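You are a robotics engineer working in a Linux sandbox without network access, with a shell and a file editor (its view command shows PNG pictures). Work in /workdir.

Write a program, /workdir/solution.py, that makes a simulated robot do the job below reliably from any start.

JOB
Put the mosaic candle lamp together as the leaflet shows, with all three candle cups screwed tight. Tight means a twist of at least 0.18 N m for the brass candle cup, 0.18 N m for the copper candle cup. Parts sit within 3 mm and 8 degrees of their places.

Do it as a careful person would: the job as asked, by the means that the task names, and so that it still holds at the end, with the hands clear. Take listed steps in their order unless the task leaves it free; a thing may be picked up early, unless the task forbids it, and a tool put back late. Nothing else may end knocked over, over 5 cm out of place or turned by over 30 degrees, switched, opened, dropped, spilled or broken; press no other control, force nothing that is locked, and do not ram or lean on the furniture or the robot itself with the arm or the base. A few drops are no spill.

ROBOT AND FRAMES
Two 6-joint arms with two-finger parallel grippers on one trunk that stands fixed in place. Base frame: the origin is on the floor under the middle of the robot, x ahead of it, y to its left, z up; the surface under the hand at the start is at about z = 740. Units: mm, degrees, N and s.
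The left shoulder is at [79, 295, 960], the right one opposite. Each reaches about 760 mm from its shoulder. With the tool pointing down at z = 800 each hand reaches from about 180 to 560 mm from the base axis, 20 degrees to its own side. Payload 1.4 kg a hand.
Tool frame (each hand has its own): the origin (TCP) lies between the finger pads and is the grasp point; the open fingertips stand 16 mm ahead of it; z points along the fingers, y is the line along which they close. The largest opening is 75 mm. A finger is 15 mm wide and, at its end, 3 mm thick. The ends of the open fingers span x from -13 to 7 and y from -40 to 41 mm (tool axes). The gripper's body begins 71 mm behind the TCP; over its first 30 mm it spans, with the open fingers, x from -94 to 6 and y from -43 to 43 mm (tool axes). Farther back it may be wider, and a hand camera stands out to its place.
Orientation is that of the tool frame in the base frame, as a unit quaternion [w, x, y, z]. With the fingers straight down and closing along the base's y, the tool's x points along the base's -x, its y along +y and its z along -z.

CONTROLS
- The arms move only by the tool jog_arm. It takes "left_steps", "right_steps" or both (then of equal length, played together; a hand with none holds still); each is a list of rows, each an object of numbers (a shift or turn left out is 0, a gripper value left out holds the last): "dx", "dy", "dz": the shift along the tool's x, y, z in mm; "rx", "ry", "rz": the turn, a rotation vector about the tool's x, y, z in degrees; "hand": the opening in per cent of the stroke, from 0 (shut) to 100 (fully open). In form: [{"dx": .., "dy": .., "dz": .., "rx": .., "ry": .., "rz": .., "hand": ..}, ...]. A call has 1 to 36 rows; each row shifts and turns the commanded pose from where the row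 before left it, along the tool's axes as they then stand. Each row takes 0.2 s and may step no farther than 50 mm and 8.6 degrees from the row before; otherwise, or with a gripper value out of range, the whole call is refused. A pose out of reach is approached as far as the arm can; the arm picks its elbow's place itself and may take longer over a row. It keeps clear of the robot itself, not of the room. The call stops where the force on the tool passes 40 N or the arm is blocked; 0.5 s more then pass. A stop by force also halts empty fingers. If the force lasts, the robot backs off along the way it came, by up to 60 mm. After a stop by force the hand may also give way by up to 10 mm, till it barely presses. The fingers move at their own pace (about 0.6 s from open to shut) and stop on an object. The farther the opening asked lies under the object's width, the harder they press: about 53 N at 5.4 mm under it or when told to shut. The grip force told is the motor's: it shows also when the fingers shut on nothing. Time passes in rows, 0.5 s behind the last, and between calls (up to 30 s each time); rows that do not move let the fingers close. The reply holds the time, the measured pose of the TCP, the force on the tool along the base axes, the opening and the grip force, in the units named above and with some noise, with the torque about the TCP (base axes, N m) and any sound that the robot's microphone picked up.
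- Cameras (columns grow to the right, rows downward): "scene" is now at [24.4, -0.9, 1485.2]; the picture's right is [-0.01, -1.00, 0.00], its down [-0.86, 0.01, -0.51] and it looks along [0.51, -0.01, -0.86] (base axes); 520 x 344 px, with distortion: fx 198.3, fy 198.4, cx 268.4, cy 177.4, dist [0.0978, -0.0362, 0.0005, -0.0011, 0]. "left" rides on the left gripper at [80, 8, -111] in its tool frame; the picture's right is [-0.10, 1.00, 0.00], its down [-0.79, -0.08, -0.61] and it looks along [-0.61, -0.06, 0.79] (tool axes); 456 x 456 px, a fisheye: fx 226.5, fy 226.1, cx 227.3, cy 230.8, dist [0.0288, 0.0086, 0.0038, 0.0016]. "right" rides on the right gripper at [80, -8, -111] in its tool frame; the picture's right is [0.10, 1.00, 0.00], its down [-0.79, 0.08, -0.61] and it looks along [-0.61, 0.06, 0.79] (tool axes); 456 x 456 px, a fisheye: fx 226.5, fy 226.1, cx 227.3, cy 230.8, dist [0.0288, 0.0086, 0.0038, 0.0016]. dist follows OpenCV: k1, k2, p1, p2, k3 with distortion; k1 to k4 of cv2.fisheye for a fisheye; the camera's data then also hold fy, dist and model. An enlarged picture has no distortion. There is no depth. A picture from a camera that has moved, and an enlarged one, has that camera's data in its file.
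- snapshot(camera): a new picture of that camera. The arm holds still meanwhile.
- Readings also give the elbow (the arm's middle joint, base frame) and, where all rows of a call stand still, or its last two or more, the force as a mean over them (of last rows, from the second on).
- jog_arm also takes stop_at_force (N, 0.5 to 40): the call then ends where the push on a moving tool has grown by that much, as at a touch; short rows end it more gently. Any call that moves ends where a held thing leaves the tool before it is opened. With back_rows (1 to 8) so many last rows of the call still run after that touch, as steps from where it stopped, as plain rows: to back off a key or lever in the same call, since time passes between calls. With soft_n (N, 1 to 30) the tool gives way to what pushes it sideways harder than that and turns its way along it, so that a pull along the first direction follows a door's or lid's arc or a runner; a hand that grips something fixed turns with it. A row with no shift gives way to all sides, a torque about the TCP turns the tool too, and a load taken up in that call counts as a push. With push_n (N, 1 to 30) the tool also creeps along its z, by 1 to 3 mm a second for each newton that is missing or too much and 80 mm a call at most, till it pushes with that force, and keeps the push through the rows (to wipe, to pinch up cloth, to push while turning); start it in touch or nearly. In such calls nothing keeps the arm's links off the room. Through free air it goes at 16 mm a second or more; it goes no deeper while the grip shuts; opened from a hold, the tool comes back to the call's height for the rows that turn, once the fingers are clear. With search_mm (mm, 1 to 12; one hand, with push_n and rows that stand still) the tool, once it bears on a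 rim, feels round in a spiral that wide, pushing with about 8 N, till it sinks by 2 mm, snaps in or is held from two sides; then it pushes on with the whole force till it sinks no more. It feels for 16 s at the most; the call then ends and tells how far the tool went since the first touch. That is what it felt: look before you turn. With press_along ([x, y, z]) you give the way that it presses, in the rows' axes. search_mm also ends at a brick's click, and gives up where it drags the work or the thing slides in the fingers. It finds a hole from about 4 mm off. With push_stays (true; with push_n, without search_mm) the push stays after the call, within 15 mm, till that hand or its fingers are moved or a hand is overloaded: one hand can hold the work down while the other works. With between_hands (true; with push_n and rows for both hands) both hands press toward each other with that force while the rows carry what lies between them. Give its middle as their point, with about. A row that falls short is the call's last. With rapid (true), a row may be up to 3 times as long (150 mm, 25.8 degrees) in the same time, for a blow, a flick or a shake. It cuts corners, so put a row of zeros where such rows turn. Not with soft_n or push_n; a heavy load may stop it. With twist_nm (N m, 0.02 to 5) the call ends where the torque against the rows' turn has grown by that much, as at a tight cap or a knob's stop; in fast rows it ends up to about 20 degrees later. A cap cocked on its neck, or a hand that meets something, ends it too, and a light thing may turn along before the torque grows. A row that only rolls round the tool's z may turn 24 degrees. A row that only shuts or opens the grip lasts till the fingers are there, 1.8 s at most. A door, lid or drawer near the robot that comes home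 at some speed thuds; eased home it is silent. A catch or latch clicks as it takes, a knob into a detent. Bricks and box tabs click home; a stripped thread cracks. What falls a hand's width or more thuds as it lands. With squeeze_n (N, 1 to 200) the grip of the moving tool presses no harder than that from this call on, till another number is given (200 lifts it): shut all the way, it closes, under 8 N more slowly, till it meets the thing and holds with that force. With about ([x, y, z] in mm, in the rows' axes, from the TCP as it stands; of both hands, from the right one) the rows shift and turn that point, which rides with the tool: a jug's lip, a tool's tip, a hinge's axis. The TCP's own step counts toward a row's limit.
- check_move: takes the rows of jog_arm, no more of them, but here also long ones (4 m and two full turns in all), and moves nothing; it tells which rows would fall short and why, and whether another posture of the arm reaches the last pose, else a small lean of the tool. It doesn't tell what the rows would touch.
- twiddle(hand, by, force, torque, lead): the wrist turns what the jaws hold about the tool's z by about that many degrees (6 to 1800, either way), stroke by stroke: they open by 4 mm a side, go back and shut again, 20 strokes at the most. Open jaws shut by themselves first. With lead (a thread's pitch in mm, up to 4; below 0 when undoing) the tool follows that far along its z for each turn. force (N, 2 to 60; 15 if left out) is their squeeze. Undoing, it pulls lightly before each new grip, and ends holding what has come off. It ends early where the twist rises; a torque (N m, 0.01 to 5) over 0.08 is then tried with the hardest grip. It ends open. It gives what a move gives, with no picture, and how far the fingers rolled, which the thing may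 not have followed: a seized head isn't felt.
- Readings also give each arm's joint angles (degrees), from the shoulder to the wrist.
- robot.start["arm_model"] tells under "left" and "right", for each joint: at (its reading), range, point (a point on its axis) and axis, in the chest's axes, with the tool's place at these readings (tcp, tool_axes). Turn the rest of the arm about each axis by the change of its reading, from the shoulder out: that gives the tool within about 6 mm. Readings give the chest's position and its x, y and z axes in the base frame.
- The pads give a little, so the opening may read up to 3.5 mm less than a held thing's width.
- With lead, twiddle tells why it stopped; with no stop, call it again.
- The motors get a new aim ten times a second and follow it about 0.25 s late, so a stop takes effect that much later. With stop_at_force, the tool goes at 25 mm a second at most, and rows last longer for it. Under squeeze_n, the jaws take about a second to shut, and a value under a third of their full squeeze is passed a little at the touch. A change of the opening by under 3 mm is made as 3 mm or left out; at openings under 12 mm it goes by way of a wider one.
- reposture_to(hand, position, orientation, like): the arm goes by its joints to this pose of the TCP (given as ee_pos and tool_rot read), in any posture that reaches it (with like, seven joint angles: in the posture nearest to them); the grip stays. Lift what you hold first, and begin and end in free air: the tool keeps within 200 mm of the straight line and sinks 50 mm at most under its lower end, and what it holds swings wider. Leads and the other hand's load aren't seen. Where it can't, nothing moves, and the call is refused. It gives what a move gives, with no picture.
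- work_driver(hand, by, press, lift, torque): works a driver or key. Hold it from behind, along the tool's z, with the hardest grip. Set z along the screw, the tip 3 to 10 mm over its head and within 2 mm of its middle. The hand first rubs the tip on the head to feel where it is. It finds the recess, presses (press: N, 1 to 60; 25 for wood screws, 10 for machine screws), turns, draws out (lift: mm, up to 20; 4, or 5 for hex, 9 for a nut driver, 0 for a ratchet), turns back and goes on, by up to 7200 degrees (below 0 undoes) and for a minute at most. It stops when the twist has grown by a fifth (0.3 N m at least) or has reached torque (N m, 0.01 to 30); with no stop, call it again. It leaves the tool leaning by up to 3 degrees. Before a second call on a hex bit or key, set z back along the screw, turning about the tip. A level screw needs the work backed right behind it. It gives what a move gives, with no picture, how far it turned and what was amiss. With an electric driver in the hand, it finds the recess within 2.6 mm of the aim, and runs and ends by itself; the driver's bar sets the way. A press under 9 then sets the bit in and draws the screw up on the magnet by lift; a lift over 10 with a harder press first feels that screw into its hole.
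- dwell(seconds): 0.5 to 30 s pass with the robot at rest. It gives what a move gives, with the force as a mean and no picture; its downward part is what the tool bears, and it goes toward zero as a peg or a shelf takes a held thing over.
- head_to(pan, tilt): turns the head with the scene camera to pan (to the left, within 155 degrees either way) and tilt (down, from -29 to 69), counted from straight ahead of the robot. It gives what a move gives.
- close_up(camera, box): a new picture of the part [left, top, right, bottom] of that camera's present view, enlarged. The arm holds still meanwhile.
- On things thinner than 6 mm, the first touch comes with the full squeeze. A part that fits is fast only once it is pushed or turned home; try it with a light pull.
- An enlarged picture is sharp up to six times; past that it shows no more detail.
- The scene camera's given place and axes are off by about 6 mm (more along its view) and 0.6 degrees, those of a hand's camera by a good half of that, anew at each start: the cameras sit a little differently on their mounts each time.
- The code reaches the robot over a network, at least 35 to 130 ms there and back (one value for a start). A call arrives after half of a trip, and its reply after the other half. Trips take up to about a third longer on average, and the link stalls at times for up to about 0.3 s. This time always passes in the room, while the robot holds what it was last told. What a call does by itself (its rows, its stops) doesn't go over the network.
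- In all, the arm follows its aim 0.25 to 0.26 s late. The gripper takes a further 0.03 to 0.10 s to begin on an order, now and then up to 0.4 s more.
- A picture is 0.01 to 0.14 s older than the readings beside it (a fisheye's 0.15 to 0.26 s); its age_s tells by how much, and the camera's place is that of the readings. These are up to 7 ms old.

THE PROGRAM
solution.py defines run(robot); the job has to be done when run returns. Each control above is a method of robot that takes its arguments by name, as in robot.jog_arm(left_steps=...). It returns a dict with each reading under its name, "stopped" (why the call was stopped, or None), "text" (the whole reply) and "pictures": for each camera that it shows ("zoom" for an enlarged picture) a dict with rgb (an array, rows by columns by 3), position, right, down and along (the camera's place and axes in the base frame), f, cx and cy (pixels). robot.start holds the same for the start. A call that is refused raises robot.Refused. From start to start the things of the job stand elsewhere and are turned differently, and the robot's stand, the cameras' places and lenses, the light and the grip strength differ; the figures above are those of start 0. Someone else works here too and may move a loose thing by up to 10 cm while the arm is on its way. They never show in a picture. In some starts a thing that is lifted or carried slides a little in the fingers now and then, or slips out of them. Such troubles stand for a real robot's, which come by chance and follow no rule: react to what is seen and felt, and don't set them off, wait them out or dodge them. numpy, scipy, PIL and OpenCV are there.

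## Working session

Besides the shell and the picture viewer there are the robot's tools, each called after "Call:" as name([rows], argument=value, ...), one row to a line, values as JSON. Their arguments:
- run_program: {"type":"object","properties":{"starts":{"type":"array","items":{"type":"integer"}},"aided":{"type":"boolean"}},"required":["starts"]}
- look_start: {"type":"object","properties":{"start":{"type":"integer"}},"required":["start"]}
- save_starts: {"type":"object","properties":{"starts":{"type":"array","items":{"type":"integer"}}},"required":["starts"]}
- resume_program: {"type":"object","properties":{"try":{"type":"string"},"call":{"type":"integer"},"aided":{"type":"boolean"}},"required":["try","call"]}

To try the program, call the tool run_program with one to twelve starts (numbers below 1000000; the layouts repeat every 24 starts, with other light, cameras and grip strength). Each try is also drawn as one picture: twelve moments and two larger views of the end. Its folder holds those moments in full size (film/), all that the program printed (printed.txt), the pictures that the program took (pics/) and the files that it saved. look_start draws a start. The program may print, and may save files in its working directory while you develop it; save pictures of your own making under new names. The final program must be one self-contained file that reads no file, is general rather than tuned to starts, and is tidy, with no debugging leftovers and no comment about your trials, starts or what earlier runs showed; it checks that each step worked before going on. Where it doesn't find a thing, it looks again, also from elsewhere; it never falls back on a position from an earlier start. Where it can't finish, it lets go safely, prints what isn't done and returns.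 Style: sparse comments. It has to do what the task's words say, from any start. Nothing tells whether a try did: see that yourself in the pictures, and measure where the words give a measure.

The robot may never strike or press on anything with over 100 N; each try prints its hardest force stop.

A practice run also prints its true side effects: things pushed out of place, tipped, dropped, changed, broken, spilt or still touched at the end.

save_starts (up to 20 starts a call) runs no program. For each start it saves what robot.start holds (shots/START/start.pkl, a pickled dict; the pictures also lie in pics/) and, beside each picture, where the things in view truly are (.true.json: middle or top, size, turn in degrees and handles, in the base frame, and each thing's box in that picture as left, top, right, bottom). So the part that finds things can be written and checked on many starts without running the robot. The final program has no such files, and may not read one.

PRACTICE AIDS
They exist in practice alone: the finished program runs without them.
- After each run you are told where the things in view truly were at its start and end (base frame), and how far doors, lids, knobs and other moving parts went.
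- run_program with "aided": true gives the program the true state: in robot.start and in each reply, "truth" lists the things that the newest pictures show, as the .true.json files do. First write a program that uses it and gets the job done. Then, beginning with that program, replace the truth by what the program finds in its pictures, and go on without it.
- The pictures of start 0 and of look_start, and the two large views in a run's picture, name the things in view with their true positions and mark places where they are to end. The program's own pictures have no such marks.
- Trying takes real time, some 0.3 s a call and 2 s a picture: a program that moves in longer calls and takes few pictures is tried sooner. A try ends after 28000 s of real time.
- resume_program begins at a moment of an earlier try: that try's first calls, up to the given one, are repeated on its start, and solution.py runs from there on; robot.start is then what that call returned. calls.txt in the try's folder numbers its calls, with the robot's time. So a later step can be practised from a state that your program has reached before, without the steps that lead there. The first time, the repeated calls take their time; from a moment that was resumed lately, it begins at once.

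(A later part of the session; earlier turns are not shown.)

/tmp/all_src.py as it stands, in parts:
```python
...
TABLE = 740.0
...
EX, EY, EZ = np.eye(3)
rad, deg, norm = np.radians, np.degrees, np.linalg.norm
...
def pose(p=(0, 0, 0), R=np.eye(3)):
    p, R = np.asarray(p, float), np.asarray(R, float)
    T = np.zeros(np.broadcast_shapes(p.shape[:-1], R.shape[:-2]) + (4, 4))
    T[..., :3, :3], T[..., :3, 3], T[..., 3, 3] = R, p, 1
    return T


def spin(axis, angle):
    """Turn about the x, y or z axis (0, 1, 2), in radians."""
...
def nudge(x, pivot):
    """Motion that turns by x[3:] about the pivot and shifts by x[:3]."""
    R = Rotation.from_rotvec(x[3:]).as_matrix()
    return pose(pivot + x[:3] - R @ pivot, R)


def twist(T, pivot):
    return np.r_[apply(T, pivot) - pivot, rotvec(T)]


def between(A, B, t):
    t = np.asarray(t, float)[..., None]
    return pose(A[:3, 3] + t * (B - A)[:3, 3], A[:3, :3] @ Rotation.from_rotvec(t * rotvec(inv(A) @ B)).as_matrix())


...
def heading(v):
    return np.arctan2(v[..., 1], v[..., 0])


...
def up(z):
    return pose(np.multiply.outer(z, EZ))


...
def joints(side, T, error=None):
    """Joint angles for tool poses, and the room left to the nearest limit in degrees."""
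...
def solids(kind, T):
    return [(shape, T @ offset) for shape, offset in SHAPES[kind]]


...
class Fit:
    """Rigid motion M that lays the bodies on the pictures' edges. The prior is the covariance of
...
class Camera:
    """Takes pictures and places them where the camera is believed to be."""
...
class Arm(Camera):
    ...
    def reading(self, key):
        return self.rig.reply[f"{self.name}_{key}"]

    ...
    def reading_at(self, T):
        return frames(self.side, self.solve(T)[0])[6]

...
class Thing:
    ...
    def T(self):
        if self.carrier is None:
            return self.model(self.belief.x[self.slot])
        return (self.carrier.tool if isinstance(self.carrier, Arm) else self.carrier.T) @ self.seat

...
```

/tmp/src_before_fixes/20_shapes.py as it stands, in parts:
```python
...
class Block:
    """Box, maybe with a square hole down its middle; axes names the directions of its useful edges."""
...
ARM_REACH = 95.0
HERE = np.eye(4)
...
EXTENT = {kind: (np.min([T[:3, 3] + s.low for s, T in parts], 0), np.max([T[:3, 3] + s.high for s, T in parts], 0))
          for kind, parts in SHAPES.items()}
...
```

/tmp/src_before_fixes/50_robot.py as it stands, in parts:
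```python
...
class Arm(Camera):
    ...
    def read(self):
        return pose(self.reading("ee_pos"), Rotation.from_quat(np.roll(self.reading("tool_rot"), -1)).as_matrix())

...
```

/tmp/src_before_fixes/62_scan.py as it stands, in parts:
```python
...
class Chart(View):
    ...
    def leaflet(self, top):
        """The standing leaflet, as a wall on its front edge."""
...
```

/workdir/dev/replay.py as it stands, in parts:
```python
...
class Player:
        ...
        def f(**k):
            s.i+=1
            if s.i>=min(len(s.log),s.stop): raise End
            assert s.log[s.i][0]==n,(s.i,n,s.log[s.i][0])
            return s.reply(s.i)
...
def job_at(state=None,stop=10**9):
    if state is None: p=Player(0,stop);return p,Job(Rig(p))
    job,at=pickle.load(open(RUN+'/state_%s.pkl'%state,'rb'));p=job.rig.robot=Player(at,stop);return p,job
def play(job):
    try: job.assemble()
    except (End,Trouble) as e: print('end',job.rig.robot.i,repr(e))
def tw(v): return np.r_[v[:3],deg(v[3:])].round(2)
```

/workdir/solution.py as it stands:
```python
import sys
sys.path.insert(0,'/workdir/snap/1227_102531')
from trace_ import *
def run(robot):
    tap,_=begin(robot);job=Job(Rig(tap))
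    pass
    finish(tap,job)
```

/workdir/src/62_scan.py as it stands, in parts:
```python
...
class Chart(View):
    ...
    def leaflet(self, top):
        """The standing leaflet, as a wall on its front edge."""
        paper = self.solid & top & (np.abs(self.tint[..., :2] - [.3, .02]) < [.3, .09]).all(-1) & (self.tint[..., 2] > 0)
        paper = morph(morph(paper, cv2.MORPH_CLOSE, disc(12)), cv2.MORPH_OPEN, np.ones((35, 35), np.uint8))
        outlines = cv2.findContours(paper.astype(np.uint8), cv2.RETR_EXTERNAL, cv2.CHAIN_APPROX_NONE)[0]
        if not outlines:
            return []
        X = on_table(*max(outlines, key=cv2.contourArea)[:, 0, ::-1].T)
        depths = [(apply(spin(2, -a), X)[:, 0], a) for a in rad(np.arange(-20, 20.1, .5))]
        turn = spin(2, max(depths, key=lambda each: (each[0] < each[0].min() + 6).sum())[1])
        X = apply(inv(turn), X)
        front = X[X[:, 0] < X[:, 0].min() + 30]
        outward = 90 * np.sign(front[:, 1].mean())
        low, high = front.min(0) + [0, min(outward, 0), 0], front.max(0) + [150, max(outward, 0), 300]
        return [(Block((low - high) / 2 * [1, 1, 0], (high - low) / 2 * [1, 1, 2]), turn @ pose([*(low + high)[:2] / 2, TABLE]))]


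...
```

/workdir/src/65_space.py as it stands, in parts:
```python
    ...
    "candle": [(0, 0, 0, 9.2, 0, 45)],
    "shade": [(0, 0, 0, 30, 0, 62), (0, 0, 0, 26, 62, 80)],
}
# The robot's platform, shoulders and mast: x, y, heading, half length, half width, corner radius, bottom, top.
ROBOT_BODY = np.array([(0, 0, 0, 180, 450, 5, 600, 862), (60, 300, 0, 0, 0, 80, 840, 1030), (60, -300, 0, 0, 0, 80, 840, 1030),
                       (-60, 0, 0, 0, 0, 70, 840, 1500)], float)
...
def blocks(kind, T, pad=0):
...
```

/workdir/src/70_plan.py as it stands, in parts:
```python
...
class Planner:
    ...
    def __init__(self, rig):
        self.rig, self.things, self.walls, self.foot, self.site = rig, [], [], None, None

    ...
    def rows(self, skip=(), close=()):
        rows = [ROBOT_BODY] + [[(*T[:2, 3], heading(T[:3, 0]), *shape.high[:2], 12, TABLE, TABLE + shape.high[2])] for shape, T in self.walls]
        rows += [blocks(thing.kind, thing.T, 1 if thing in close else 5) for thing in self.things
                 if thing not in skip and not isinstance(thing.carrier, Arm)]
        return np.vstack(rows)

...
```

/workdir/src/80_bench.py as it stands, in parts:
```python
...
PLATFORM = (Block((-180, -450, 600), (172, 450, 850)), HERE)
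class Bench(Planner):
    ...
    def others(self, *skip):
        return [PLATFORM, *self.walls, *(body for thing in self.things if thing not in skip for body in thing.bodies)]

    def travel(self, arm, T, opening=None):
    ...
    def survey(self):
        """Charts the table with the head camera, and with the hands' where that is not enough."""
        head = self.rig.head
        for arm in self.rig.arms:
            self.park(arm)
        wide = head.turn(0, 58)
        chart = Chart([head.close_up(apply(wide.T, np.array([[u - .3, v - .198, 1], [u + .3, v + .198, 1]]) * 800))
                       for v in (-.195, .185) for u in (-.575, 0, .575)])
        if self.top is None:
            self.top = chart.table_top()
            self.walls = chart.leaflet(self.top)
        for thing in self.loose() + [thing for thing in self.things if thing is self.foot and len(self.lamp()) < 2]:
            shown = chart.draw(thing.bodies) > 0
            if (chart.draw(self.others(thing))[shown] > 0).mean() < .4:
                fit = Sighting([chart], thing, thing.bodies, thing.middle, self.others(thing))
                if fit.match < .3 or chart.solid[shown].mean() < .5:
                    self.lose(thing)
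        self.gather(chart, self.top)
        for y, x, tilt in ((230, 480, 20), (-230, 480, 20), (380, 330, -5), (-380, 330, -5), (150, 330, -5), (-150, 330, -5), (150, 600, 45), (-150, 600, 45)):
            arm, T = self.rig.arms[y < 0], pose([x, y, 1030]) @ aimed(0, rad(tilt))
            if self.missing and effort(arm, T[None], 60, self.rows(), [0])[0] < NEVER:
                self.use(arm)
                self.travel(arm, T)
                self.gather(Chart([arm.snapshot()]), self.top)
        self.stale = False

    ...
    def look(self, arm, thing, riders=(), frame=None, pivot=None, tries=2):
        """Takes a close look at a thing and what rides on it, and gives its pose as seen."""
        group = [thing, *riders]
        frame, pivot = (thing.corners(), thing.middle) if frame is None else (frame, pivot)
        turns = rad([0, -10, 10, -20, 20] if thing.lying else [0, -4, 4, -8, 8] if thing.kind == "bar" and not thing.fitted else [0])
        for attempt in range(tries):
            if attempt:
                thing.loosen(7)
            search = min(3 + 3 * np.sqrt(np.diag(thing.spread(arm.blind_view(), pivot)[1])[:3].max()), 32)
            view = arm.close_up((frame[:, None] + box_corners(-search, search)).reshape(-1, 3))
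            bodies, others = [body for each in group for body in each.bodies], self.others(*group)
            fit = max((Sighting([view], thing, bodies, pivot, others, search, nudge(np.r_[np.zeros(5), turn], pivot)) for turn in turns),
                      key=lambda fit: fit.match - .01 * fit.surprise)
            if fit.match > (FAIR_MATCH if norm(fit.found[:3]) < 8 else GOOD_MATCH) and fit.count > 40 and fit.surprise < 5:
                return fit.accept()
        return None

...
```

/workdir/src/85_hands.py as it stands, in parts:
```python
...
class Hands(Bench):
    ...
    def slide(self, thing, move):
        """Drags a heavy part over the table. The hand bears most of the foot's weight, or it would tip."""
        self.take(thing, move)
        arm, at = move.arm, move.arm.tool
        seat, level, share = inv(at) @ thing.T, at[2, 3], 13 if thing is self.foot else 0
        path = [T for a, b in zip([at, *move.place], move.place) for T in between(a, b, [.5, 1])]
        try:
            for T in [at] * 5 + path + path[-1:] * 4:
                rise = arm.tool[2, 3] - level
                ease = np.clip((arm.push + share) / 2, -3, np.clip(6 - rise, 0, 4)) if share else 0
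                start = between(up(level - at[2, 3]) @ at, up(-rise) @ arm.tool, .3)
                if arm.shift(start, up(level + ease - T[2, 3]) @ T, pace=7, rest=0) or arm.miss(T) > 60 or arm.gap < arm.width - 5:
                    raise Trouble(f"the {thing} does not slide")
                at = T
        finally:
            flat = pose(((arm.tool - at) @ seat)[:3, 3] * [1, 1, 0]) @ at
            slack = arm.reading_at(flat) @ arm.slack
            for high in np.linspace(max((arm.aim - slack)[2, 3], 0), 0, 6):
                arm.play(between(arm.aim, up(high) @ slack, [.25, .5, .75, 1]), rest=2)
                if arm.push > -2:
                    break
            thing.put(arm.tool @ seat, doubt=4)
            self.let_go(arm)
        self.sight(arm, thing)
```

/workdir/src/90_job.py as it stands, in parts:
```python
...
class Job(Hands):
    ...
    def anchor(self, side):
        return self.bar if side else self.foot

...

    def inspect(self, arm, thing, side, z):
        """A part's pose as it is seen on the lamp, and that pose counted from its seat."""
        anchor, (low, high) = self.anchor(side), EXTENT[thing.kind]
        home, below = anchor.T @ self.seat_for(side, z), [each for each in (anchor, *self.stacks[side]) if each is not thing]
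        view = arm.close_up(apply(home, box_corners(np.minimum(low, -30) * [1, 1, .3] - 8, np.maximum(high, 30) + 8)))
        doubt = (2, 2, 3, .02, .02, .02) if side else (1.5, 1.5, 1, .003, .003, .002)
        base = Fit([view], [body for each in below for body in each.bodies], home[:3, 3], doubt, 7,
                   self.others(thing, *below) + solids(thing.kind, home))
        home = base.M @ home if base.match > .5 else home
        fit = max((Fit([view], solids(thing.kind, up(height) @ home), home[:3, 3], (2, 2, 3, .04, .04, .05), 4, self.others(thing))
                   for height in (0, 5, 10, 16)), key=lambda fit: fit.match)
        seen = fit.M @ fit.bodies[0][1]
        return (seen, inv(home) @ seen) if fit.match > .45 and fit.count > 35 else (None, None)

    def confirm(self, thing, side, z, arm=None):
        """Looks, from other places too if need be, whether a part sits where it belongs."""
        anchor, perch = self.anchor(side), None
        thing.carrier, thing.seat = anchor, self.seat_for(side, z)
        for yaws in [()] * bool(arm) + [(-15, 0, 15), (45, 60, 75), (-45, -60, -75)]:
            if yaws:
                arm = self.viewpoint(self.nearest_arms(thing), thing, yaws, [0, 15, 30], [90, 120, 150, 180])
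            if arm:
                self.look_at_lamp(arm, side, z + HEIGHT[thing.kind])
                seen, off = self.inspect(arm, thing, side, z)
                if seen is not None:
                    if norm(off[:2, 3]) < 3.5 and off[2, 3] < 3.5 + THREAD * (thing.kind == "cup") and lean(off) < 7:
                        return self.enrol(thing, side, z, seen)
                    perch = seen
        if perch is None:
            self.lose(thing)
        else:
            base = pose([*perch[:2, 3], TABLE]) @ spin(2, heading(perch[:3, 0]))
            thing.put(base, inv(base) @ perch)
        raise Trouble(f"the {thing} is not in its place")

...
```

```bash
cd /workdir && cat > /tmp/e.py <<'EOF'
import sys
sys.argv=['x',sys.argv[1]]
exec(open('/workdir/dev/replay.py').read())
p,job=job_at('00u0',int(os.environ.get('STOP',262)))
_play=Arm.play
def play_(s,path,*a,**k):
    r=_play(s,path,*a,**k)
    if p.i>int(os.environ.get('FROM',212)): print(p.i,sys._getframe(1).f_code.co_name,sys._getframe(2).f_code.co_name,'aim-read',tw(twist(s.aim@inv(s.read),s.read[:3,3])),s.read[:3,3].round(),s.reading('wrist_force'),deg(s.q).round(),(deg(joints(s.side,s.aim)[0]-s.q)).round(1))
    return r
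Arm.play=play_
play(job)
EOF
python3 /tmp/e.py 029_start19 | cut -c1-220
```

```text
214 sweep travel aim-read [ 6.99  1.34 -1.74 -0.09 -0.26 -0.53] [ 657. -180.  970.] [-2.8, -0.6, -0.4] [10. 39. 70. 16. 86.  4.] [ 0.2  1.7 -2.3  0.3  0.7  0.3]
217 shift line aim-read [ 1.4   1.77 -3.41  0.14  0.2  -0.36] [ 667. -179.  936.] [0.0, -0.2, 1.0] [10. 42. 72. 10. 87.  4.] [ 0.2  0.7 -0.5 -0.1  0.4  0.5]
218 shift line aim-read [ 1.38  1.39  1.25  0.11 -0.11 -0.45] [ 663. -178.  929.] [0.9, -0.2, -0.3] [10. 42. 73.  9. 86.  5.] [ 0.2  0.2 -0.6  0.2  0.5  0.5]
219 shift line aim-read [-1.62  0.51  0.03 -0.07  0.34 -0.56] [ 666. -178.  935.] [-2.0, -0.1, -0.8] [10. 42. 73.  9. 86.  5.] [ 0.2 -0.2  0.1  0.4  0.6  0.4]
221 shift line aim-read [-0.79 -0.54 -2.39 -0.07  0.24 -0.58] [ 662. -176.  842.] [-2.7, -0.5, 0.1] [10. 49. 82. -7. 87.  5.] [ 0.1  0.1  0.2 -0.1  0.6  0.4]
223 shift line aim-read [-0.33 -0.39 -1.32  0.1  -0.11 -0.12] [ 661. -176.  837.] [0.0, 0.4, 1.4] [10. 50. 83. -7. 87.  5.] [-0.   0.   0.4 -0.5  0.   0.1]
224 shift line aim-read [-1.68  0.38 -1.82  0.08 -0.1   0.25] [ 664. -177.  838.] [-2.3, -0.3, 1.5] [10. 50. 82. -7. 87.  5.] [ 0.  -0.1  0.8 -0.8 -0.2 -0.1]
225 shift lower aim-read [-1.62  0.46 -2.7   0.1   0.07  0.51] [ 662. -176.  835.] [0.2, -0.6, 1.2] [10. 50. 83. -8. 87.  5.] [-0.1  0.   0.6 -0.6 -0.5 -0.2]
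226 shift lower aim-read [-1.66  1.46 -1.86  0.06 -0.07  0.72] [ 662. -177.  831.] [-2.1, -0.4, 2.0] [10. 50. 83. -8. 87.  5.] [ 0.  -0.   0.6 -0.6 -0.6 -0.4]
227 fingers take aim-read [-1.46  0.86 -1.76  0.04  0.09  0.73] [ 662. -176.  830.] [-0.3, 0.3, 1.7] [10. 50. 83. -9. 87.  5.] [-0.   0.   0.4 -0.3 -0.7 -0.4]
228 shift slide aim-read [-1.58  1.34  1.03 -0.12  0.07  0.78] [ 662. -177.  832.] [-1.2, 0.7, -0.2] [10. 50. 83. -9. 87.  5.] [ 0.  -0.3  0.3  0.2 -0.5 -0.5]
229 shift slide aim-read [-1.73  0.77  3.81 -0.16  0.07  0.79] [ 662. -176.  833.] [2.7, 0.7, -3.5] [10. 50. 83. -8. 87.  5.] [-0.  -0.7  0.2  0.6 -0.6 -0.6]
230 shift slide aim-read [-1.82  0.7   6.5  -0.21  0.06  0.81] [ 662. -176.  834.] [7.3, 2.1, -8.1] [10. 50. 83. -8. 87.  5.] [-0.  -1.   0.1  1.  -0.6 -0.6]
231 shift slide aim-read [-1.09  0.93  8.53 -0.34 -0.1   0.76] [ 661. -176.  834.] [7.9, 1.7, -8.6] [10. 50. 83. -8. 87.  5.] [ 0.  -1.1 -0.1  1.2 -0.4 -0.7]
232 shift slide aim-read [ 1.46  0.96 10.41 -0.3  -0.87  0.87] [ 659. -176.  834.] [10.0, 2.6, -9.3] [10. 50. 83. -7. 87.  5.] [ 0.  -1.  -0.2  0.4 -0.4 -0.9]
233 shift slide aim-read [ 2.72  3.81 12.3   0.06 -1.66  1.36] [ 642. -172.  834.] [8.9, 1.1, -8.5] [11. 47. 88. -9. 86.  5.] [ 0.1 -1.1  0.1 -0.5 -0.8 -0.9]
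234 shift slide aim-read [ 3.35  7.82 14.44  0.58 -2.49  2.9 ] [ 627. -168.  834.] [8.5, -0.5, -9.4] [ 12.  44.  93. -10.  86.   4.] [ 0.2 -1.2  0.3 -1.5 -2.3 -1.6]
235 shift slide aim-read [ 4.29 11.95 16.34  0.98 -3.13  3.88] [ 609. -162.  834.] [7.9, -0.3, -8.6] [ 13.  41.  98. -12.  86.   4.] [ 0.3 -1.1  0.2 -2.2 -3.  -1.8]
236 shift slide aim-read [ 5.08 12.29 18.3   1.65 -3.99  4.37] [ 592. -151.  834.] [7.0, -1.6, -10.1] [ 14.  39. 102. -13.  85.   3.] [ 0.1 -1.3  0.7 -3.5 -3.8 -1.9]
237 shift slide aim-read [ 7.51 11.94 19.73  2.15 -3.63  3.27] [ 573. -141.  834.] [7.0, -1.0, -6.6] [ 15.  36. 107. -17.  83.   1.] [ 0.1 -1.  -0.3 -2.6 -3.3 -0.9]
238 shift slide aim-read [ 8.46 13.63 21.79  2.65 -4.25  3.25] [ 556. -133.  834.] [7.1, -1.3, -9.0] [ 16.  34. 111. -18.  82.   1.] [ 0.2 -1.1 -0.1 -3.5 -3.3 -0.6]
239 shift slide aim-read [ 9.45 14.99 23.89  3.19 -4.74  3.38] [ 539. -125.  834.] [6.4, -1.3, -8.5] [ 17.  32. 114. -19.  81.   0.] [ 0.2 -1.1 -0.1 -4.2 -3.6 -0.5]
240 shift slide aim-read [ 9.75 14.95 26.22  3.63 -5.38  3.55] [ 523. -115.  834.] [6.0, -1.8, -12.1] [ 19.  30. 117. -20.  81.   0.] [ 0.1 -1.4  0.3 -5.1 -3.9 -0.6]
241 shift slide aim-read [11.67 15.31 26.73  4.09 -5.31  3.09] [ 504. -107.  834.] [6.3, -1.1, -10.8] [ 20.  28. 122. -23.  80.  -1.] [-0.  -1.1 -0.1 -5.1 -3.7 -0. ]
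242 shift slide aim-read [11.67 15.59 28.1   4.4  -5.74  2.76] [488. -98. 834.] [6.6, 0.4, -11.6] [ 21.  26. 124. -24.  79.  -1.] [ 0.1 -1.3  0.2 -5.9 -3.3  0.2]
243 shift slide aim-read [12.71 16.44 29.05  4.84 -5.95  2.66] [471. -90. 834.] [5.8, 1.3, -11.4] [ 23.  25. 128. -25.  78.  -1.] [ 0.1 -1.2  0.1 -6.4 -3.3  0.4]
244 shift slide aim-read [ 9.93 18.25 29.92  5.19 -5.79  3.01] [458. -83. 834.] [6.7, 0.1, -10.1] [ 24.  23. 130. -27.  78.  -1.] [ 0.3 -1.5  0.4 -6.5 -3.6  0.5]
245 shift slide aim-read [11.77 17.66 31.74  5.62 -5.77  2.74] [439. -73. 834.] [5.7, -0.3, -10.3] [ 27.  21. 133. -28.  78.  -1.] [-0.  -1.5  0.1 -6.4 -3.6  0.6]
246 shift slide aim-read [11.88 19.06 33.25  6.01 -6.02  2.88] [422. -66. 834.] [6.1, -0.5, -12.6] [ 28.  20. 136. -29.  78.  -1.] [ 0.  -1.6  0.1 -6.8 -3.7  0.5]
247 shift slide aim-read [12.43 19.32 33.75  6.35 -5.93  2.41] [405. -57. 834.] [4.7, -0.1, -12.8] [ 30.  18. 138. -30.  77.  -1.] [ 0.1 -1.5  0.  -7.  -3.3  0.9]
248 shift slide aim-read [13.74 19.49 33.73  6.79 -5.92  2.11] [387. -48. 834.] [3.5, 0.2, -14.5] [ 33.  17. 141. -31.  78.  -1.] [-0.1 -1.3 -0.  -7.6 -3.2  1. ]
249 shift slide aim-read [11.36 19.21 34.    6.79 -5.42  1.96] [373. -40. 833.] [4.4, 1.0, -14.1] [ 35.  16. 142. -33.  78.  -1.] [ 0.  -1.7  0.1 -7.  -2.9  1.1]
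250 shift slide aim-read [ 9.57 20.04 33.21  7.03 -5.27  2.24] [358. -32. 834.] [6.0, 0.8, -12.1] [ 37.  15. 144. -34.  78.  -1.] [ 0.1 -1.6  0.3 -7.4 -3.1  1. ]
251 shift slide aim-read [11.24 20.49 33.92  7.29 -5.01  1.56] [338. -24. 834.] [4.9, 0.8, -11.8] [ 40.  14. 146. -35.  78.  -1.] [ 0.1 -1.5 -0.1 -7.3 -2.5  1.3]
252 shift slide aim-read [ 8.31 21.68 34.28  7.67 -5.    2.11] [324. -17. 834.] [4.4, -2.0, -11.3] [ 42.  13. 147. -35.  79.   0.] [ 0.3 -1.6  0.3 -7.8 -2.8  1. ]
253 shift slide aim-read [ 9.56 23.85 35.34  7.95 -4.93  2.1 ] [305. -10. 834.] [3.4, 0.1, -13.6] [ 45.  12. 149. -35.  80.   1.] [ 0.3 -1.4 -0.2 -7.7 -2.6  0.9]
254 shift slide aim-read [ 8.24 22.18 35.1   8.23 -4.05  2.08] [289.   1. 834.] [2.6, -1.1, -7.8] [ 49.  11. 150. -37.  81.   1.] [-0.2 -1.6 -0.  -7.4 -3.2  1. ]
255 shift slide aim-read [10.82 22.24 37.12  8.33 -4.49  1.5 ] [287.   1. 835.] [1.5, 0.6, -17.4] [ 49.  11. 150. -36.  80.   1.] [-0.2 -1.8 -0.2 -7.4 -2.6  1. ]
256 shift slide aim-read [10.82 23.19 35.8   8.51 -4.62  1.51] [288.  -0. 834.] [0.6, 0.2, -14.1] [ 48.  11. 150. -36.  80.   1.] [-0.1 -1.3 -0.1 -8.3 -2.5  1.1]
257 shift slide aim-read [11.02 23.99 35.72  8.58 -4.93  1.44] [288.  -1. 834.] [0.1, -0.9, -11.1] [ 48.  11. 150. -36.  80.   1.] [ 0.1 -1.1 -0.1 -8.8 -2.2  1.1]
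258 shift slide aim-read [12.97 23.72 36.83  8.54 -4.91  1.16] [287.  -0. 833.] [0.5, -0.7, -10.6] [ 48.  11. 150. -36.  80.   1.] [-0.1 -1.2 -0.4 -8.3 -2.1  1.1]
259 slide haul aim-read [16.22 20.   28.53  6.07 -4.83 -0.04] [268. -20. 842.] [0.7, 0.8, -18.1] [ 49.   3. 149. -20.  80.   1.] [ 0.  -1.3 -0.9 -5.6 -0.2  0.4]
260 slide haul aim-read [-0.  0.  0.  0.  0.  0.] [266. -24. 837.] [-6.7, -11.8, 11.8] [ 49.   4. 149. -19.  80.   1.] [0. 0. 0. 0. 0. 0.]
261 fingers let_go aim-read [-1.2  -0.5  -0.4  -0.16  0.32  0.03] [268. -23. 838.] [-0.4, -0.2, 1.1] [ 49.   4. 149. -20.  80.   1.] [ 0.  -0.1 -0.   0.4 -0.1  0.1]
end 262 End()
```

```bash
cd /workdir && ls snap | tail -5; grep -h -A22 "def slide(self, thing" $(grep -o "/workdir/snap/[0-9_]*" runs/027_start5/solution.py)/all_src.py; grep -h "  slid" runs/02[789]_start*/notes.txt | awk -F'|' '{print $(NF-3),"|",$(NF-2),"|",$(NF-1),"|",$NF}' | cut -c1-200; grep STOP runs/02[5-7]*/notes.txt | grep -v "it sank" | cut -c1-200
```

```text
1227_080849
1227_080907
1227_091639
1227_102531
    def slide(self, thing, move):
        """Drags a heavy part over the table. The hand bears most of the foot's weight, or it would tip."""
        self.take(thing, move)
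        arm, at = move.arm, move.arm.tool
        seat, level, share = inv(at) @ thing.T, at[2, 3], 13 if thing is self.foot else 0
        path = [T for a, b in zip([at, *move.place], move.place) for T in between(a, b, [.5, 1])]
        try:
            for T in [at] * 5 + path + path[-1:] * 4:
                rise = arm.tool[2, 3] - level
                ease = np.clip((arm.reading("wrist_force")[2] + share) / 2, -3, np.clip(6 - rise, 0, 4)) if share else 0
                start = between(up(level - at[2, 3]) @ at, up(-rise) @ arm.tool, .3)
                if arm.shift(start, up(level + ease - T[2, 3]) @ T, pace=7, rest=0) or arm.miss(T) > 60 or arm.gap < arm.width - 5:
                    raise Trouble(f"the {thing} does not slide")
                at = T
        finally:
            flat = pose(((arm.tool - at) @ seat)[:3, 3] * [1, 1, 0]) @ at
            arm.play(between(arm.aim, arm.reading_at(flat) @ arm.slack, np.linspace(.125, 1, 8)), rest=2)
            thing.put(arm.tool @ seat, doubt=4)
            self.let_go(arm)
        self.sight(arm, thing)


# ---------------------------------------------------------------- the job
 z6 t1 F7,-11  |  z7 t0 F4,-13  |  z7 t0 F4,-13  |  z2 t1 F10,9 goal [290.  60.] 75.56005049995463 is [289.04  53.71] (array([ 2. , -4.7, -0.2]), -104.0, 0)
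 z1 t1 F2,0  |  z1 t1 F3,0  |  z1 t1 F3,2  |  z-0 t1 F2,2 goal [664.95 -18.03] 20.274560570958553 is [663.66 -16.59] (array([ 0.3, -5.4, -0.5]), -160.0, 0)
 z8 t0 F4,-12  |  z8 t1 F5,-10  |  z8 t0 F3,-12  |  z5 t1 F12,11 goal [290.  -0.] 81.79302629815919 is [288.42  -8.07] (array([ 0.6,  3.1, -0.2]), -10.0, 0)
 z2 t1 F3,1  |  z2 t1 F1,1  |  z2 t1 F3,-0  |  z1 t2 F1,4 goal [683.99  61.07] 118.59891197193826 is [681.28  61.21] (array([-3.3,  3.8, -0.5]), -62.0, 0)
 z1 t1 F4,-2  |  z1 t1 F4,-0  |  z1 t1 F3,-0  |  z-1 t0 F2,6 goal [653.78 114.54] 117.27270793987907 is [650.94 114.36] (array([-1.9,  4.6, -0.5]), -63.0, 0)
 z-1 t0 F2,-0  |  z-1 t0 F1,-1  |  z-1 t0 F3,0  |  z-1 t0 F1,-0 goal [495.67 258.16] 140.01643070599795 is [497.21 259.97] (array([-3.2,  2. , -0.5]), -40.0, 0)
 z8 t0 F8,-7  |  z8 t0 F7,-9  |  z8 t0 F2,-14  |  z8 t0 F2,-9 goal [290.  30.] -84.81706260205598 is [286.4   25.19] (array([-3.4, -0.2, -0.2]), -175.0, 0)
 z-1 t0 F5,3  |  z-1 t0 F5,2  |  z-1 t0 F4,2  |  z-1 t0 F3,4 goal [586.8  330.48] 114.86907457822363 is [588.62 329.3 ] (array([-6.6,  0.7, -0.5]), -64.0, 0)
 z0 t1 F4,-15  |  z0 t1 F3,-16  |  z0 t1 F2,-14  |  z-3 t1 F1,2 goal [290.   0.] 1.3576455963810827 is [288.17  -2.3 ] (array([ 0.8, -1.7, -0.2]), 0.0, 0)
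 z0 t1 F5,-14  |  z0 t0 F4,-12  |  z0 t0 F3,-14  |  z-3 t0 F9,9 goal [310. -30.] 137.647065734394 is [308.89 -32.47] (array([ 2.1,  1.5, -0.2]), 148.0, 0)
 z0 t0 F6,1  |  z-0 t0 F4,0  |  z-0 t0 F2,3  |  z-0 t1 F2,1 goal [608.34 307.8 ] 114.72535644273249 is [605.85 306.65] (array([-0.8,  0.3, -0.5]), -67.0, 0)
 z3 t0 F2,-13  |  z2 t0 F2,-11  |  z2 t0 F1,-11  |  z-0 t1 F2,2 goal [290. -30.] -165.3730824852989 is [288.88 -32.39] (array([-6.9,  4.4, -0.2]), -4.0, 0)
 z1 t1 F3,1  |  z1 t1 F5,1  |  z1 t1 F4,1  |  z0 t0 F2,4 goal [585.39 402.07] 120.29938340555515 is [587.75 401.94] (array([-6.7,  2.1, -0.5]), -60.0, 0)
 z2 t1 F6,-11  |  z2 t1 F3,-14  |  z2 t1 F3,-12  |  z7 t9 F0,-18 goal [270.  30.] 68.45180505957741 is [244.14  -7.83] (array([ 4.9,  3.8, -0.2]), 157.0, 0)
 z-2 t1 F3,-0  |  z-2 t1 F1,-1  |  z-2 t1 F2,-2  |  z-2 t1 F2,1 goal [538.77 490.91] 131.53247107346857 is [536.08 491.2 ] (array([ 8.9,  4.8, -0.5]), 138.0, 0)
 z4 t1 F6,-12  |  z4 t1 F5,-14  |  z4 t0 F4,-13  |  z9 t6 F2,-17 goal [290.  -0.] 172.03862580800626 is [275.32 -21.56] (array([-1.3,  1.6, -0.2]), -100.0, 0)
 z7 t1 F5,-13  |  z7 t1 F5,-11  |  z12 t5 F4,-16  |  z6 t5 F11,3 goal [290.  60.] 91.00300938037843 is [278.49  43.27] (array([ 0.5,  0.7, -0.2]), -92.0, 0)
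 z6 t0 F6,-15  |  z7 t1 F4,-13  |  z7 t1 F4,-12  |  z10 t8 F1,-17 goal [290.   0.] 27.82096987286614 is [264.96  27.38] (array([ 5. , -4.4, -0.2]), 119.0, 0)
 z2 t1 F4,0  |  z2 t1 F3,0  |  z2 t1 F2,0  |  z2 t1 F1,1 goal [594.12 249.27] 61.626954857481984 is [594.15 250.15] (array([ 1.9,  0.8, -0.5]), -118.0, 0)
 z4 t1 F4,-13  |  z4 t1 F4,-10  |  z10 t6 F3,-16  |  z4 t4 F9,1 goal [290. -30.] -6.075471507064521 is [277.14 -16.15] (array([-2.1, -1.8, -0.2]), -173.0, 0)
 z-1 t1 F4,0  |  z-1 t1 F3,0  |  z-1 t1 F3,-0  |  z-2 t1 F2,4 goal [461.15 287.6 ] 150.71991214673923 is [460.67 286.15] (array([-0.7, -2.1, -0.5]), -29.0, 0)
 z7 t0 F1,-8  |  z7 t1 F1,-15  |  z14 t6 F2,-18  |  z10 t5 F8,-3 goal [270.  30.] -23.680729524217345 is [271.02  45.11] (array([-2. ,  0.9, -0.2]), -21.0, 0)
 z2 t1 F4,4  |  z2 t1 F2,2  |  z2 t1 F1,3  |  z2 t1 F2,3 goal [553.86 228.9 ] 66.60531825135746 is [553.84 230.65] (array([-2.8, -0.6, -0.5]), -112.0, 0)
 z0 t0 F5,-12  |  z0 t0 F4,-13  |  z3 t5 F2,-15  |  z-1 t5 F9,6 goal [290.   0.] 1.4004445372274048 is [279.07  18.61] (array([-2.1, -4.6, -0.2]), 6.0, 0)
 z3 t1 F5,-13  |  z3 t1 F3,-15  |  z8 t5 F2,-17  |  z5 t4 F2,-5 goal [290.  -0.] 57.4128405927728 is [294.33  15.9 ] (array([ 3.7,  1.1, -0.2]), -122.0, 0)
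 z4 t0 F3,-14  |  z4 t0 F3,-16  |  z10 t6 F0,-17  |  z7 t5 F8,-1 goal [290. -60.] 27.6531118010349 is [295.54 -80.56] (array([ 0.5,  2.6, -0.2]), -61.0, 0)
 z0 t1 F3,-0  |  z0 t1 F3,0  |  z0 t1 F2,1  |  z-1 t1 F1,2 goal [610.61  67.76] 57.010112604205666 is [613.18  65.8 ] (array([-0.2,  6.2, -0.5]), -123.0, 0)
 z6 t1 F4,-14  |  z7 t1 F4,-14  |  z6 t1 F1,-10  |  z11 t7 F3,-18 goal [330.  30.] 45.99307333989075 is [305.48   3.86] (array([ 0.5, -0.9, -0.2]), -43.0, 0)
 z-1 t1 F1,-10  |  z-0 t1 F1,-12  |  z2 t5 F4,-16  |  z-2 t4 F9,5 goal [290.   0.] 91.30713237473579 is [279.23   9.01] (array([-0.2, -0. , -0.2]), -84.0, 0)
 z-1 t1 F4,5  |  z-2 t1 F1,2  |  z-2 t1 F2,-1  |  z-2 t1 F2,5 goal [589.12 237.22] 60.77951265565346 is [588.4  239.79] (array([-2.4,  0.2, -0.5]), -119.0, 0)
 z-1 t1 F0,-12  |  z-1 t1 F2,-13  |  z4 t7 F2,-17  |  z-1 t7 F2,-11 goal [290.  30.] 131.52727011120868 is [295.97  16.6 ] (array([-1. , -0.6, -0.2]), -47.0, 0)
 z5 t2 F4,1  |  z5 t1 F4,0  |  z5 t1 F1,2  |  z5 t2 F3,3 goal [552.3  99.9] 45.48624301753703 is [550.98 102.16] (array([-2. ,  0.8, -0.5]), -132.0, 0)
 z4 t0 F3,-15  |  z3 t0 F3,-15  |  z8 t5 F4,-17  |  z4 t4 F10,1 goal [290.  -0.] 93.92218230680167 is [279.46 -13.46] (array([ 2.5,  1.5, -0.2]), -90.0, 0)
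 z4 t1 F3,-14  |  z4 t1 F2,-17  |  z3 t1 F1,-11  |  z11 t7 F1,-18 goal [290.   0.] 48.4292157825849 is [260.21 -34.88] (array([ 1.8,  5.9, -0.2]), 58.0, 0)
 z0 t1 F3,0  |  z0 t1 F3,1  |  z0 t1 F2,-0  |  z-0 t1 F1,0 goal [592.7 158.5] 49.16418436074371 is [587.82 164.85] (array([ 3.2,  3.2, -0.5]), -129.0, 0)
 z8 t2 F4,-11  |  z8 t2 F3,-10  |  z16 t7 F2,-19  |  z11 t5 F7,-4 goal [290.   0.] -6.2447272478879166 is [281.48  14.36] (array([ 3.5, -4.4, -0.2]), -92.0, 0)
 z12 t3 F3,-14  |  z12 t3 F0,-15  |  z15 t3 F4,-17  |  z10 t4 F13,6 goal [290.  30.] 2.742889689703266 is [278.8   46.87] (array([ 0.2, -3.9, -0.2]), -82.0, 0)
runs/027_start5/notes.txt:   STOP 579 jog_arm stopped in row 7 (left hand): the held thing left the tool; the commanded pose is now the measured one
runs/027_start5/notes.txt:   STOP 740 jog_arm stopped in row 1 (right hand): the force on the tool passed its limit at 40 N (the readings are from after the stop); the commanded pose is now the measur
runs/027_start5/notes.txt:   STOP 786 jog_arm stopped in row 6 (left hand): the held thing left the tool; the commanded pose is now the measured one
runs/027_start5/notes.txt:   STOP 1058 jog_arm stopped in row 7 (right hand): the held thing left the tool; the commanded pose is now the measured one
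runs/027_start5/notes.txt:   STOP 1103 jog_arm stopped in row 1 (right hand): the force on the tool passed its limit at 40 N (the readings are from after the stop); the commanded pose is now the measu
runs/027_start7/notes.txt:   STOP 243 jog_arm stopped in row 10 (right hand): the force on the tool passed its limit at 40 N (the readings are from after the stop); the commanded pose is now the measu
```

```bash
cd /workdir && grep -h -A14 "held thing left" runs/02[2-9]*/notes.txt | grep -E "TROUBLE|TAKE|SURVEY|took" | cut -c1-150; grep -l "held thing left" runs/*/notes.txt; for f in runs/02[789]_*; do echo $f $(grep -E "lean (8|9|1[0-9])[0-9]\." $f/notes.txt | wc -l) $(grep -c "seat False" $f/notes.txt) $(grep -c "<genexpr>.*s11" $f/notes.txt); done 2>/dev/null | head -0
```

```text
TROUBLE 579 the brass pan has slipped
SURVEY 589 17 missing []
TAKE 589 brass pan [446. 456. 746.] left -30/15 > -114/15 [277. 123. 854.] w 59.5 cost 10
  took gap 58.0 truth (array([-3.8, -3.2,  1. ]), -54.0, 0)
TROUBLE 786 the brass cup has slipped
SURVEY 796 17 missing []
TAKE 796 brass cup [385. 141. 757.] left -89/0 > 55/0 [278. 121. 858.] w 28 cost 14
  took gap 26.0 truth (array([-4.1, -3.3,  0. ]), -96.0, 0)
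TROUBLE 1058 the copper cup has slipped
SURVEY 1068 17 missing []
TAKE 1068 copper cup [ 606. -207.  754.] right 55/37 > -70/37 [ 254. -284.  753.] w 27 cost 29
  took gap 26.0 truth (array([-311.5,  137.9,  121.4]), 140.0, 0)
TROUBLE 579 the brass cup has slipped
SURVEY 589 17 missing []
TAKE 589 brass cup [ 539. -145.  754.] right 8/52 > 109/52 [386. 164. 753.] w 27 cost 28
  took gap 26.0 truth (array([-2.1,  0.1, -0.6]), 112.0, 85)
TROUBLE 345 the brass column has slipped
SURVEY 357 17 missing []
TAKE 357 brass column [453. 411. 754.] left 83/46 > 130/-43 [380. 420. 740.] w 28 cost 18
  took gap 24.0 truth (array([-1.6, -4.2, -1. ]), 167.0, 90)
TROUBLE 279 the brass bell has slipped
SURVEY 289 17 missing []
TAKE 289 brass bell [537. 372. 753.] left 110/-29 > 48/-29 [259. -34. 772.] w 43 cost 11
  took gap 39.8 truth (array([0.9, 1.4, 0. ]), 53.0, 0)
runs/027_start5/notes.txt
runs/028_start12/notes.txt
runs/028_start6/notes.txt
runs/029_start19/notes.txt
```

```bash
cd /workdir && python3 - <<'EOF'
import re
def sub(f,a,b):
    s=open('src/'+f).read();assert s.count(a)==1,(f,a,s.count(a));open('src/'+f,'w').write(s.replace(a,b))
sub('62_scan.py','''        """The standing leaflet, as a wall on its front edge."""''','''        """The pose of the leaflet, if it is seen: the middle of its front edge, with x pointing behind it."""''')
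sub('62_scan.py','''        front = X[X[:, 0] < X[:, 0].min() + 30]
        outward = 90 * np.sign(front[:, 1].mean())
        low, high = front.min(0) + [0, min(outward, 0), 0], front.max(0) + [150, max(outward, 0), 300]
        return [(Block((low - high) / 2 * [1, 1, 0], (high - low) / 2 * [1, 1, 2]), turn @ pose([*(low + high)[:2] / 2, TABLE]))]
''','''        y = X[X[:, 0] < X[:, 0].min() + 100, 1]
        return [turn @ pose([X[:, 0].min(), y.min() + 210 if y.mean() > 0 else y.max() - 210, TABLE])]
''')
sub('20_shapes.py','''}
EXTENT''','''    "leaflet": [(Block((-4, -222, 0), (30, 222, 315)), spin(1, rad(30))), (Block((0, -222, 0), (210, 222, 15)), HERE)],
}
EXTENT''')
sub('65_space.py','''(0, 0, 0, 26, 62, 80)],
''','''(0, 0, 0, 26, 62, 80)],
    "leaflet": [(97 + z * .29, 97 - z * .29, 210, 0, z, z + 33) for z in range(0, 260, 33)],
''')
sub('70_plan.py','''        rows = [ROBOT_BODY] + [[(*T[:2, 3], heading(T[:3, 0]), *shape.high[:2], 12, TABLE, TABLE + shape.high[2])] for shape, T in self.walls]
''','''        rows = [ROBOT_BODY] + [blocks("leaflet", T, 12) for T in self.leaflets]
''')
sub('70_plan.py','self.rig, self.things, self.walls,','self.rig, self.things, self.leaflets,')
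sub('80_bench.py','''        return [PLATFORM, *self.walls, *(body for thing in self.things if thing not in skip for body in thing.bodies)]
''','''        groups = [solids("leaflet", T) for T in self.leaflets] + [thing.bodies for thing in self.things if thing not in skip]
        return sum(groups, [PLATFORM])
''')
sub('80_bench.py','self.walls = chart.leaflet(self.top)','self.leaflets = chart.leaflet(self.top)')
sub('85_hands.py','''            slack = arm.reading_at(flat) @ arm.slack
            for high in np.linspace(max((arm.aim - slack)[2, 3], 0), 0, 6):
                arm.play(between(arm.aim, up(high) @ slack, [.25, .5, .75, 1]), rest=2)
                if arm.push > -2:
                    break
''','''            for T in between(arm.aim, arm.reading_at(flat) @ arm.slack, np.linspace(.1, 1, 10)):
                if arm.play([T]) or arm.push > 0:
                    break
''')
sub('90_job.py','''        doubt = (2, 2, 3, .02, .02, .02) if side else (1.5, 1.5, 1, .003, .003, .002)
        base = Fit([view], [body for each in below for body in each.bodies], home[:3, 3], doubt, 7,
                   self.others(thing, *below) + solids(thing.kind, home))
        home = base.M @ home if base.match > .5 else home
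        fit =''','''        bodies, rod = [body for each in below for body in each.bodies], anchor.T[:3, 3]
        # The bar has play on the rod: it swings and see-saws.
        plays = [nudge(np.r_[0, 0, 0, np.cross(home[:3, 3] - rod, [0, 0, -dip]) / ARM_REACH ** 2 + rad(turn) * EZ], rod)
                 for dip in (0, 4, 8) for turn in (0, -3, 3)] if side else [HERE]
        doubt = (2, 2, 3, .02, .02, .02) if side else (1.5, 1.5, 1, .003, .003, .002)
        base, play = max(((Fit([view], [(shape, play @ T) for shape, T in bodies], home[:3, 3], doubt, 7, self.others(thing, *below),
                               solids(thing.kind, play @ home)), play) for play in plays), key=lambda each: each[0].match)
        if base.match < .5:
            return None, None
        home = base.M @ play @ home
        fit =''')
EOF
cat > /tmp/f.py <<'EOF'
import sys,time
sys.argv=['x',sys.argv[1]]
exec(open('/workdir/dev/replay.py').read())
import lib
# new inspect on the old run
src=open('/workdir/src/90_job.py').read()
a=src.index('    def inspect(');b=src.index('    def confirm(')
import textwrap
exec(textwrap.dedent(src[a:b]).replace('def inspect','def inspect_new').replace('view = arm.close_up','view = VIEW[0] or arm.close_up').replace('if base.match < .5','print("   base %.2f"%base.match,tw(twist(base.M@play,home[:3,3])),end=" ")\n    if base.match < .5'))
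VIEW=[None]
old=Job.inspect;cu=Camera.close_up
def close_up(s,*a): VIEW[0]=cu(s,*a);return VIEW[0]
Camera.close_up=close_up
def inspect(s,arm,t,side,z):
    r=old(s,arm,t,side,z)
    if side:
        t0=time.time();n=inspect_new(s,arm,t,side,z);f=lambda r:None if r[0] is None else r[1][:3,3].round(1)
        print(p.i,t,'old',f(r),'new',f(n),'%.1fs'%(time.time()-t0))
    return r
Job.inspect=inspect
p,job=job_at(os.environ['ST'],int(os.environ['STOP']))
play(job)
EOF
ST=07 STOP=978 python3 /tmp/f.py 029_start34; ST=04 STOP=560 python3 /tmp/f.py 028_start13;  ST=07 STOP=850 python3 /tmp/f.py 028_start0
```

```text
   base 0.81 [-0.38  0.08 -2.45 -1.8   0.59  0.31] 861 brass cup old [-0.1 -0.5  3. ] new [ 0.1 -1.1  4.2] 1.0s
   base 0.84 [ 0.25  0.68 -0.6  -0.04  0.4  -0.02] 865 brass cup old [ 0.  -0.8  3.8] new [ 0.  -0.8  3.8] 1.1s
   base 0.83 [-0.39  0.31 -1.24 -0.72 -0.2   0.74] 868 brass cup old [-0.9 -0.1  3.6] new [-0.8 -0.1  3.5] 1.3s
   base 0.84 [ 0.21  0.53 -0.16 -0.15 -0.14 -0.08] 876 brass cup old [-0.7  0.3  2.6] new [-0.7  0.3  2.6] 1.2s
   base 0.85 [ 0.12  0.33 -0.27 -0.17 -0.02 -0.12] 882 brass cup old [-0.6  0.3  1.8] new [-0.6  0.3  1.8] 1.2s
   base 0.82 [ 0.12  0.18 -0.07 -0.28 -0.31 -0.39] 889 brass cup old [-0.7  0.2  1.2] new [-0.7  0.3  1.2] 1.2s
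   base 0.84 [-0.04  0.   -0.51 -0.38 -0.38 -0.5 ] 895 brass cup old [-0.8  0.3  0.5] new [-0.8  0.3  0.6] 1.1s
   base 0.84 [ 0.79  0.01 -0.72 -0.47 -0.08 -3.27] 904 brass cup old [-0.8  0.8  0.3] new [-0.9  0.8  0.3] 1.1s
   base 0.85 [ 0.37 -0.57  0.01 -0.11  0.04 -2.73] 916 brass cup old [-0.7  0.7  0.2] new [-0.8  0.7  0.3] 1.2s
   base 0.71 [ 3.57  0.57 -7.15  5.31  0.73  3.12] 961 brass cup old [ 1.6 -0.1  2. ] new [ 1.3 -0.2 18.4] 1.2s
   base 0.81 [-0.13 -0.17  0.03  0.37 -0.1   0.08] 966 brass cup old None new None 1.2s
   base 0.68 [ 2.54 -0.35 -0.68  0.42 -0.64  0.84] 969 brass cup old None new None 1.5s
   base 0.70 [ 0.68  0.67 -0.54  0.15 -0.35  0.33] 972 brass cup old None new None 2.0s
   base 0.70 [-0.14 -0.42 -1.06  0.17 -0.22 -0.53] 975 brass cup old None new None 1.2s
end 978 End()
   base 0.54 [ 4.07 -2.92 -1.73 -0.38 -0.08 -3.25] 450 brass pan old [-1.6 -4.1 -0.2] new [-0.1  0.6  1.4] 0.9s
   base 0.63 [ 4.49 -1.42 -4.14 -0.01  1.46 -2.31] 454 brass pan old [-0.3 -1.7 -1.1] new [-0.3  2.   2.8] 1.2s
   base 0.67 [-0.93  1.58 -0.79  0.2   0.08 -0.52] 494 brass pan old [-1.4 -0.3  2.4] new [-1.3 -0.3  2.3] 0.9s
end 560 End()
   base 0.85 [-0.21  0.47 -6.67 -3.45  1.68  1.79] 802 brass cup old [-1.3  0.1  7.6] new [-1.3  0.1  7.7] 1.7s
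   base 0.84 [ 3.26  0.22 -7.74 -4.29  1.73 -0.1 ] 815 brass cup old [-1.1  3.8  8.5] new [-1.1  3.9  9.1] 1.5s
   base 0.79 [ 3.07  0.15 -6.73 -2.49  2.27 -1.34] 817 brass cup old [ 0.7 -0.2  2.1] new [ 0.7 -0.2  2.1] 1.3s
   base 0.82 [ 1.59 -0.43 -0.13 -0.66  0.23 -1.66] 821 brass cup old [-0.4  0.8  3.7] new [-0.4  0.8  3.6] 1.5s
   base 0.87 [ 0.21  0.05 -0.94 -0.15  0.25 -1.29] 824 brass cup old [-0.3  0.5  3.5] new [-0.3  0.5  3.5] 1.6s
   base 0.89 [ 0.32  0.01 -0.34 -0.13  0.31 -0.9 ] 833 brass cup old [-0.4  0.3  2.7] new [-0.4  0.4  2.7] 1.3s
   base 0.89 [ 0.27  0.35 -0.41 -0.24  0.22 -0.45] 840 brass cup old [-0.4  0.2  2.2] new [-0.4  0.3  2.1] 1.5s
   base 0.87 [ 0.23  0.37 -0.43 -0.07  0.78 -0.07] 847 brass cup old [-0.4  0.1  1.4] new [-0.4  0.1  1.4] 1.6s
end 850 End()
```

```bash
cd /workdir && cat >> /tmp/f.py <<'EOF'
EOF
sed -e "s/^VIEW=\[None\]/VIEW=[None];_i=Fit.__init__\ndef ini(s,*a,**k):\n    _i(s,*a,**k)\n    if p.i==961: print('   m%.2f'%s.match,s.count,len(s.bodies),(s.M@s.bodies[0][1])[:3,3].round(1),tw(twist(s.M,s.pivot)));IM.append(draw(s.views[0],moved(s.M,s.bodies),sc=1))\nFit.__init__=ini;IM=[]/" /tmp/f.py > /tmp/f2.py; echo "save(IM[-13:],'/tmp/m.png',4)" >> /tmp/f2.py; ST=08 STOP=963 python3 /tmp/f2.py 029_start34
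```

```text
end 1321 End()Traceback (most recent call last):
  File "/tmp/f2.py", line 27, in <module>
    save(IM[-13:],'/tmp/m.png',4)
    ~~~~^^^^^^^^^^^^^^^^^^^^^^^^^
  File "/workdir/snap/1227_102531/lib.py", line 23, in save
    h=max(i.shape[0] for i in ims);w=max(i.shape[1] for i in ims);W=np.zeros((h*((len(ims)+cols-1)//cols),w*min(cols,len(ims)),3),np.uint8)
ValueError: max() iterable argument is empty
```

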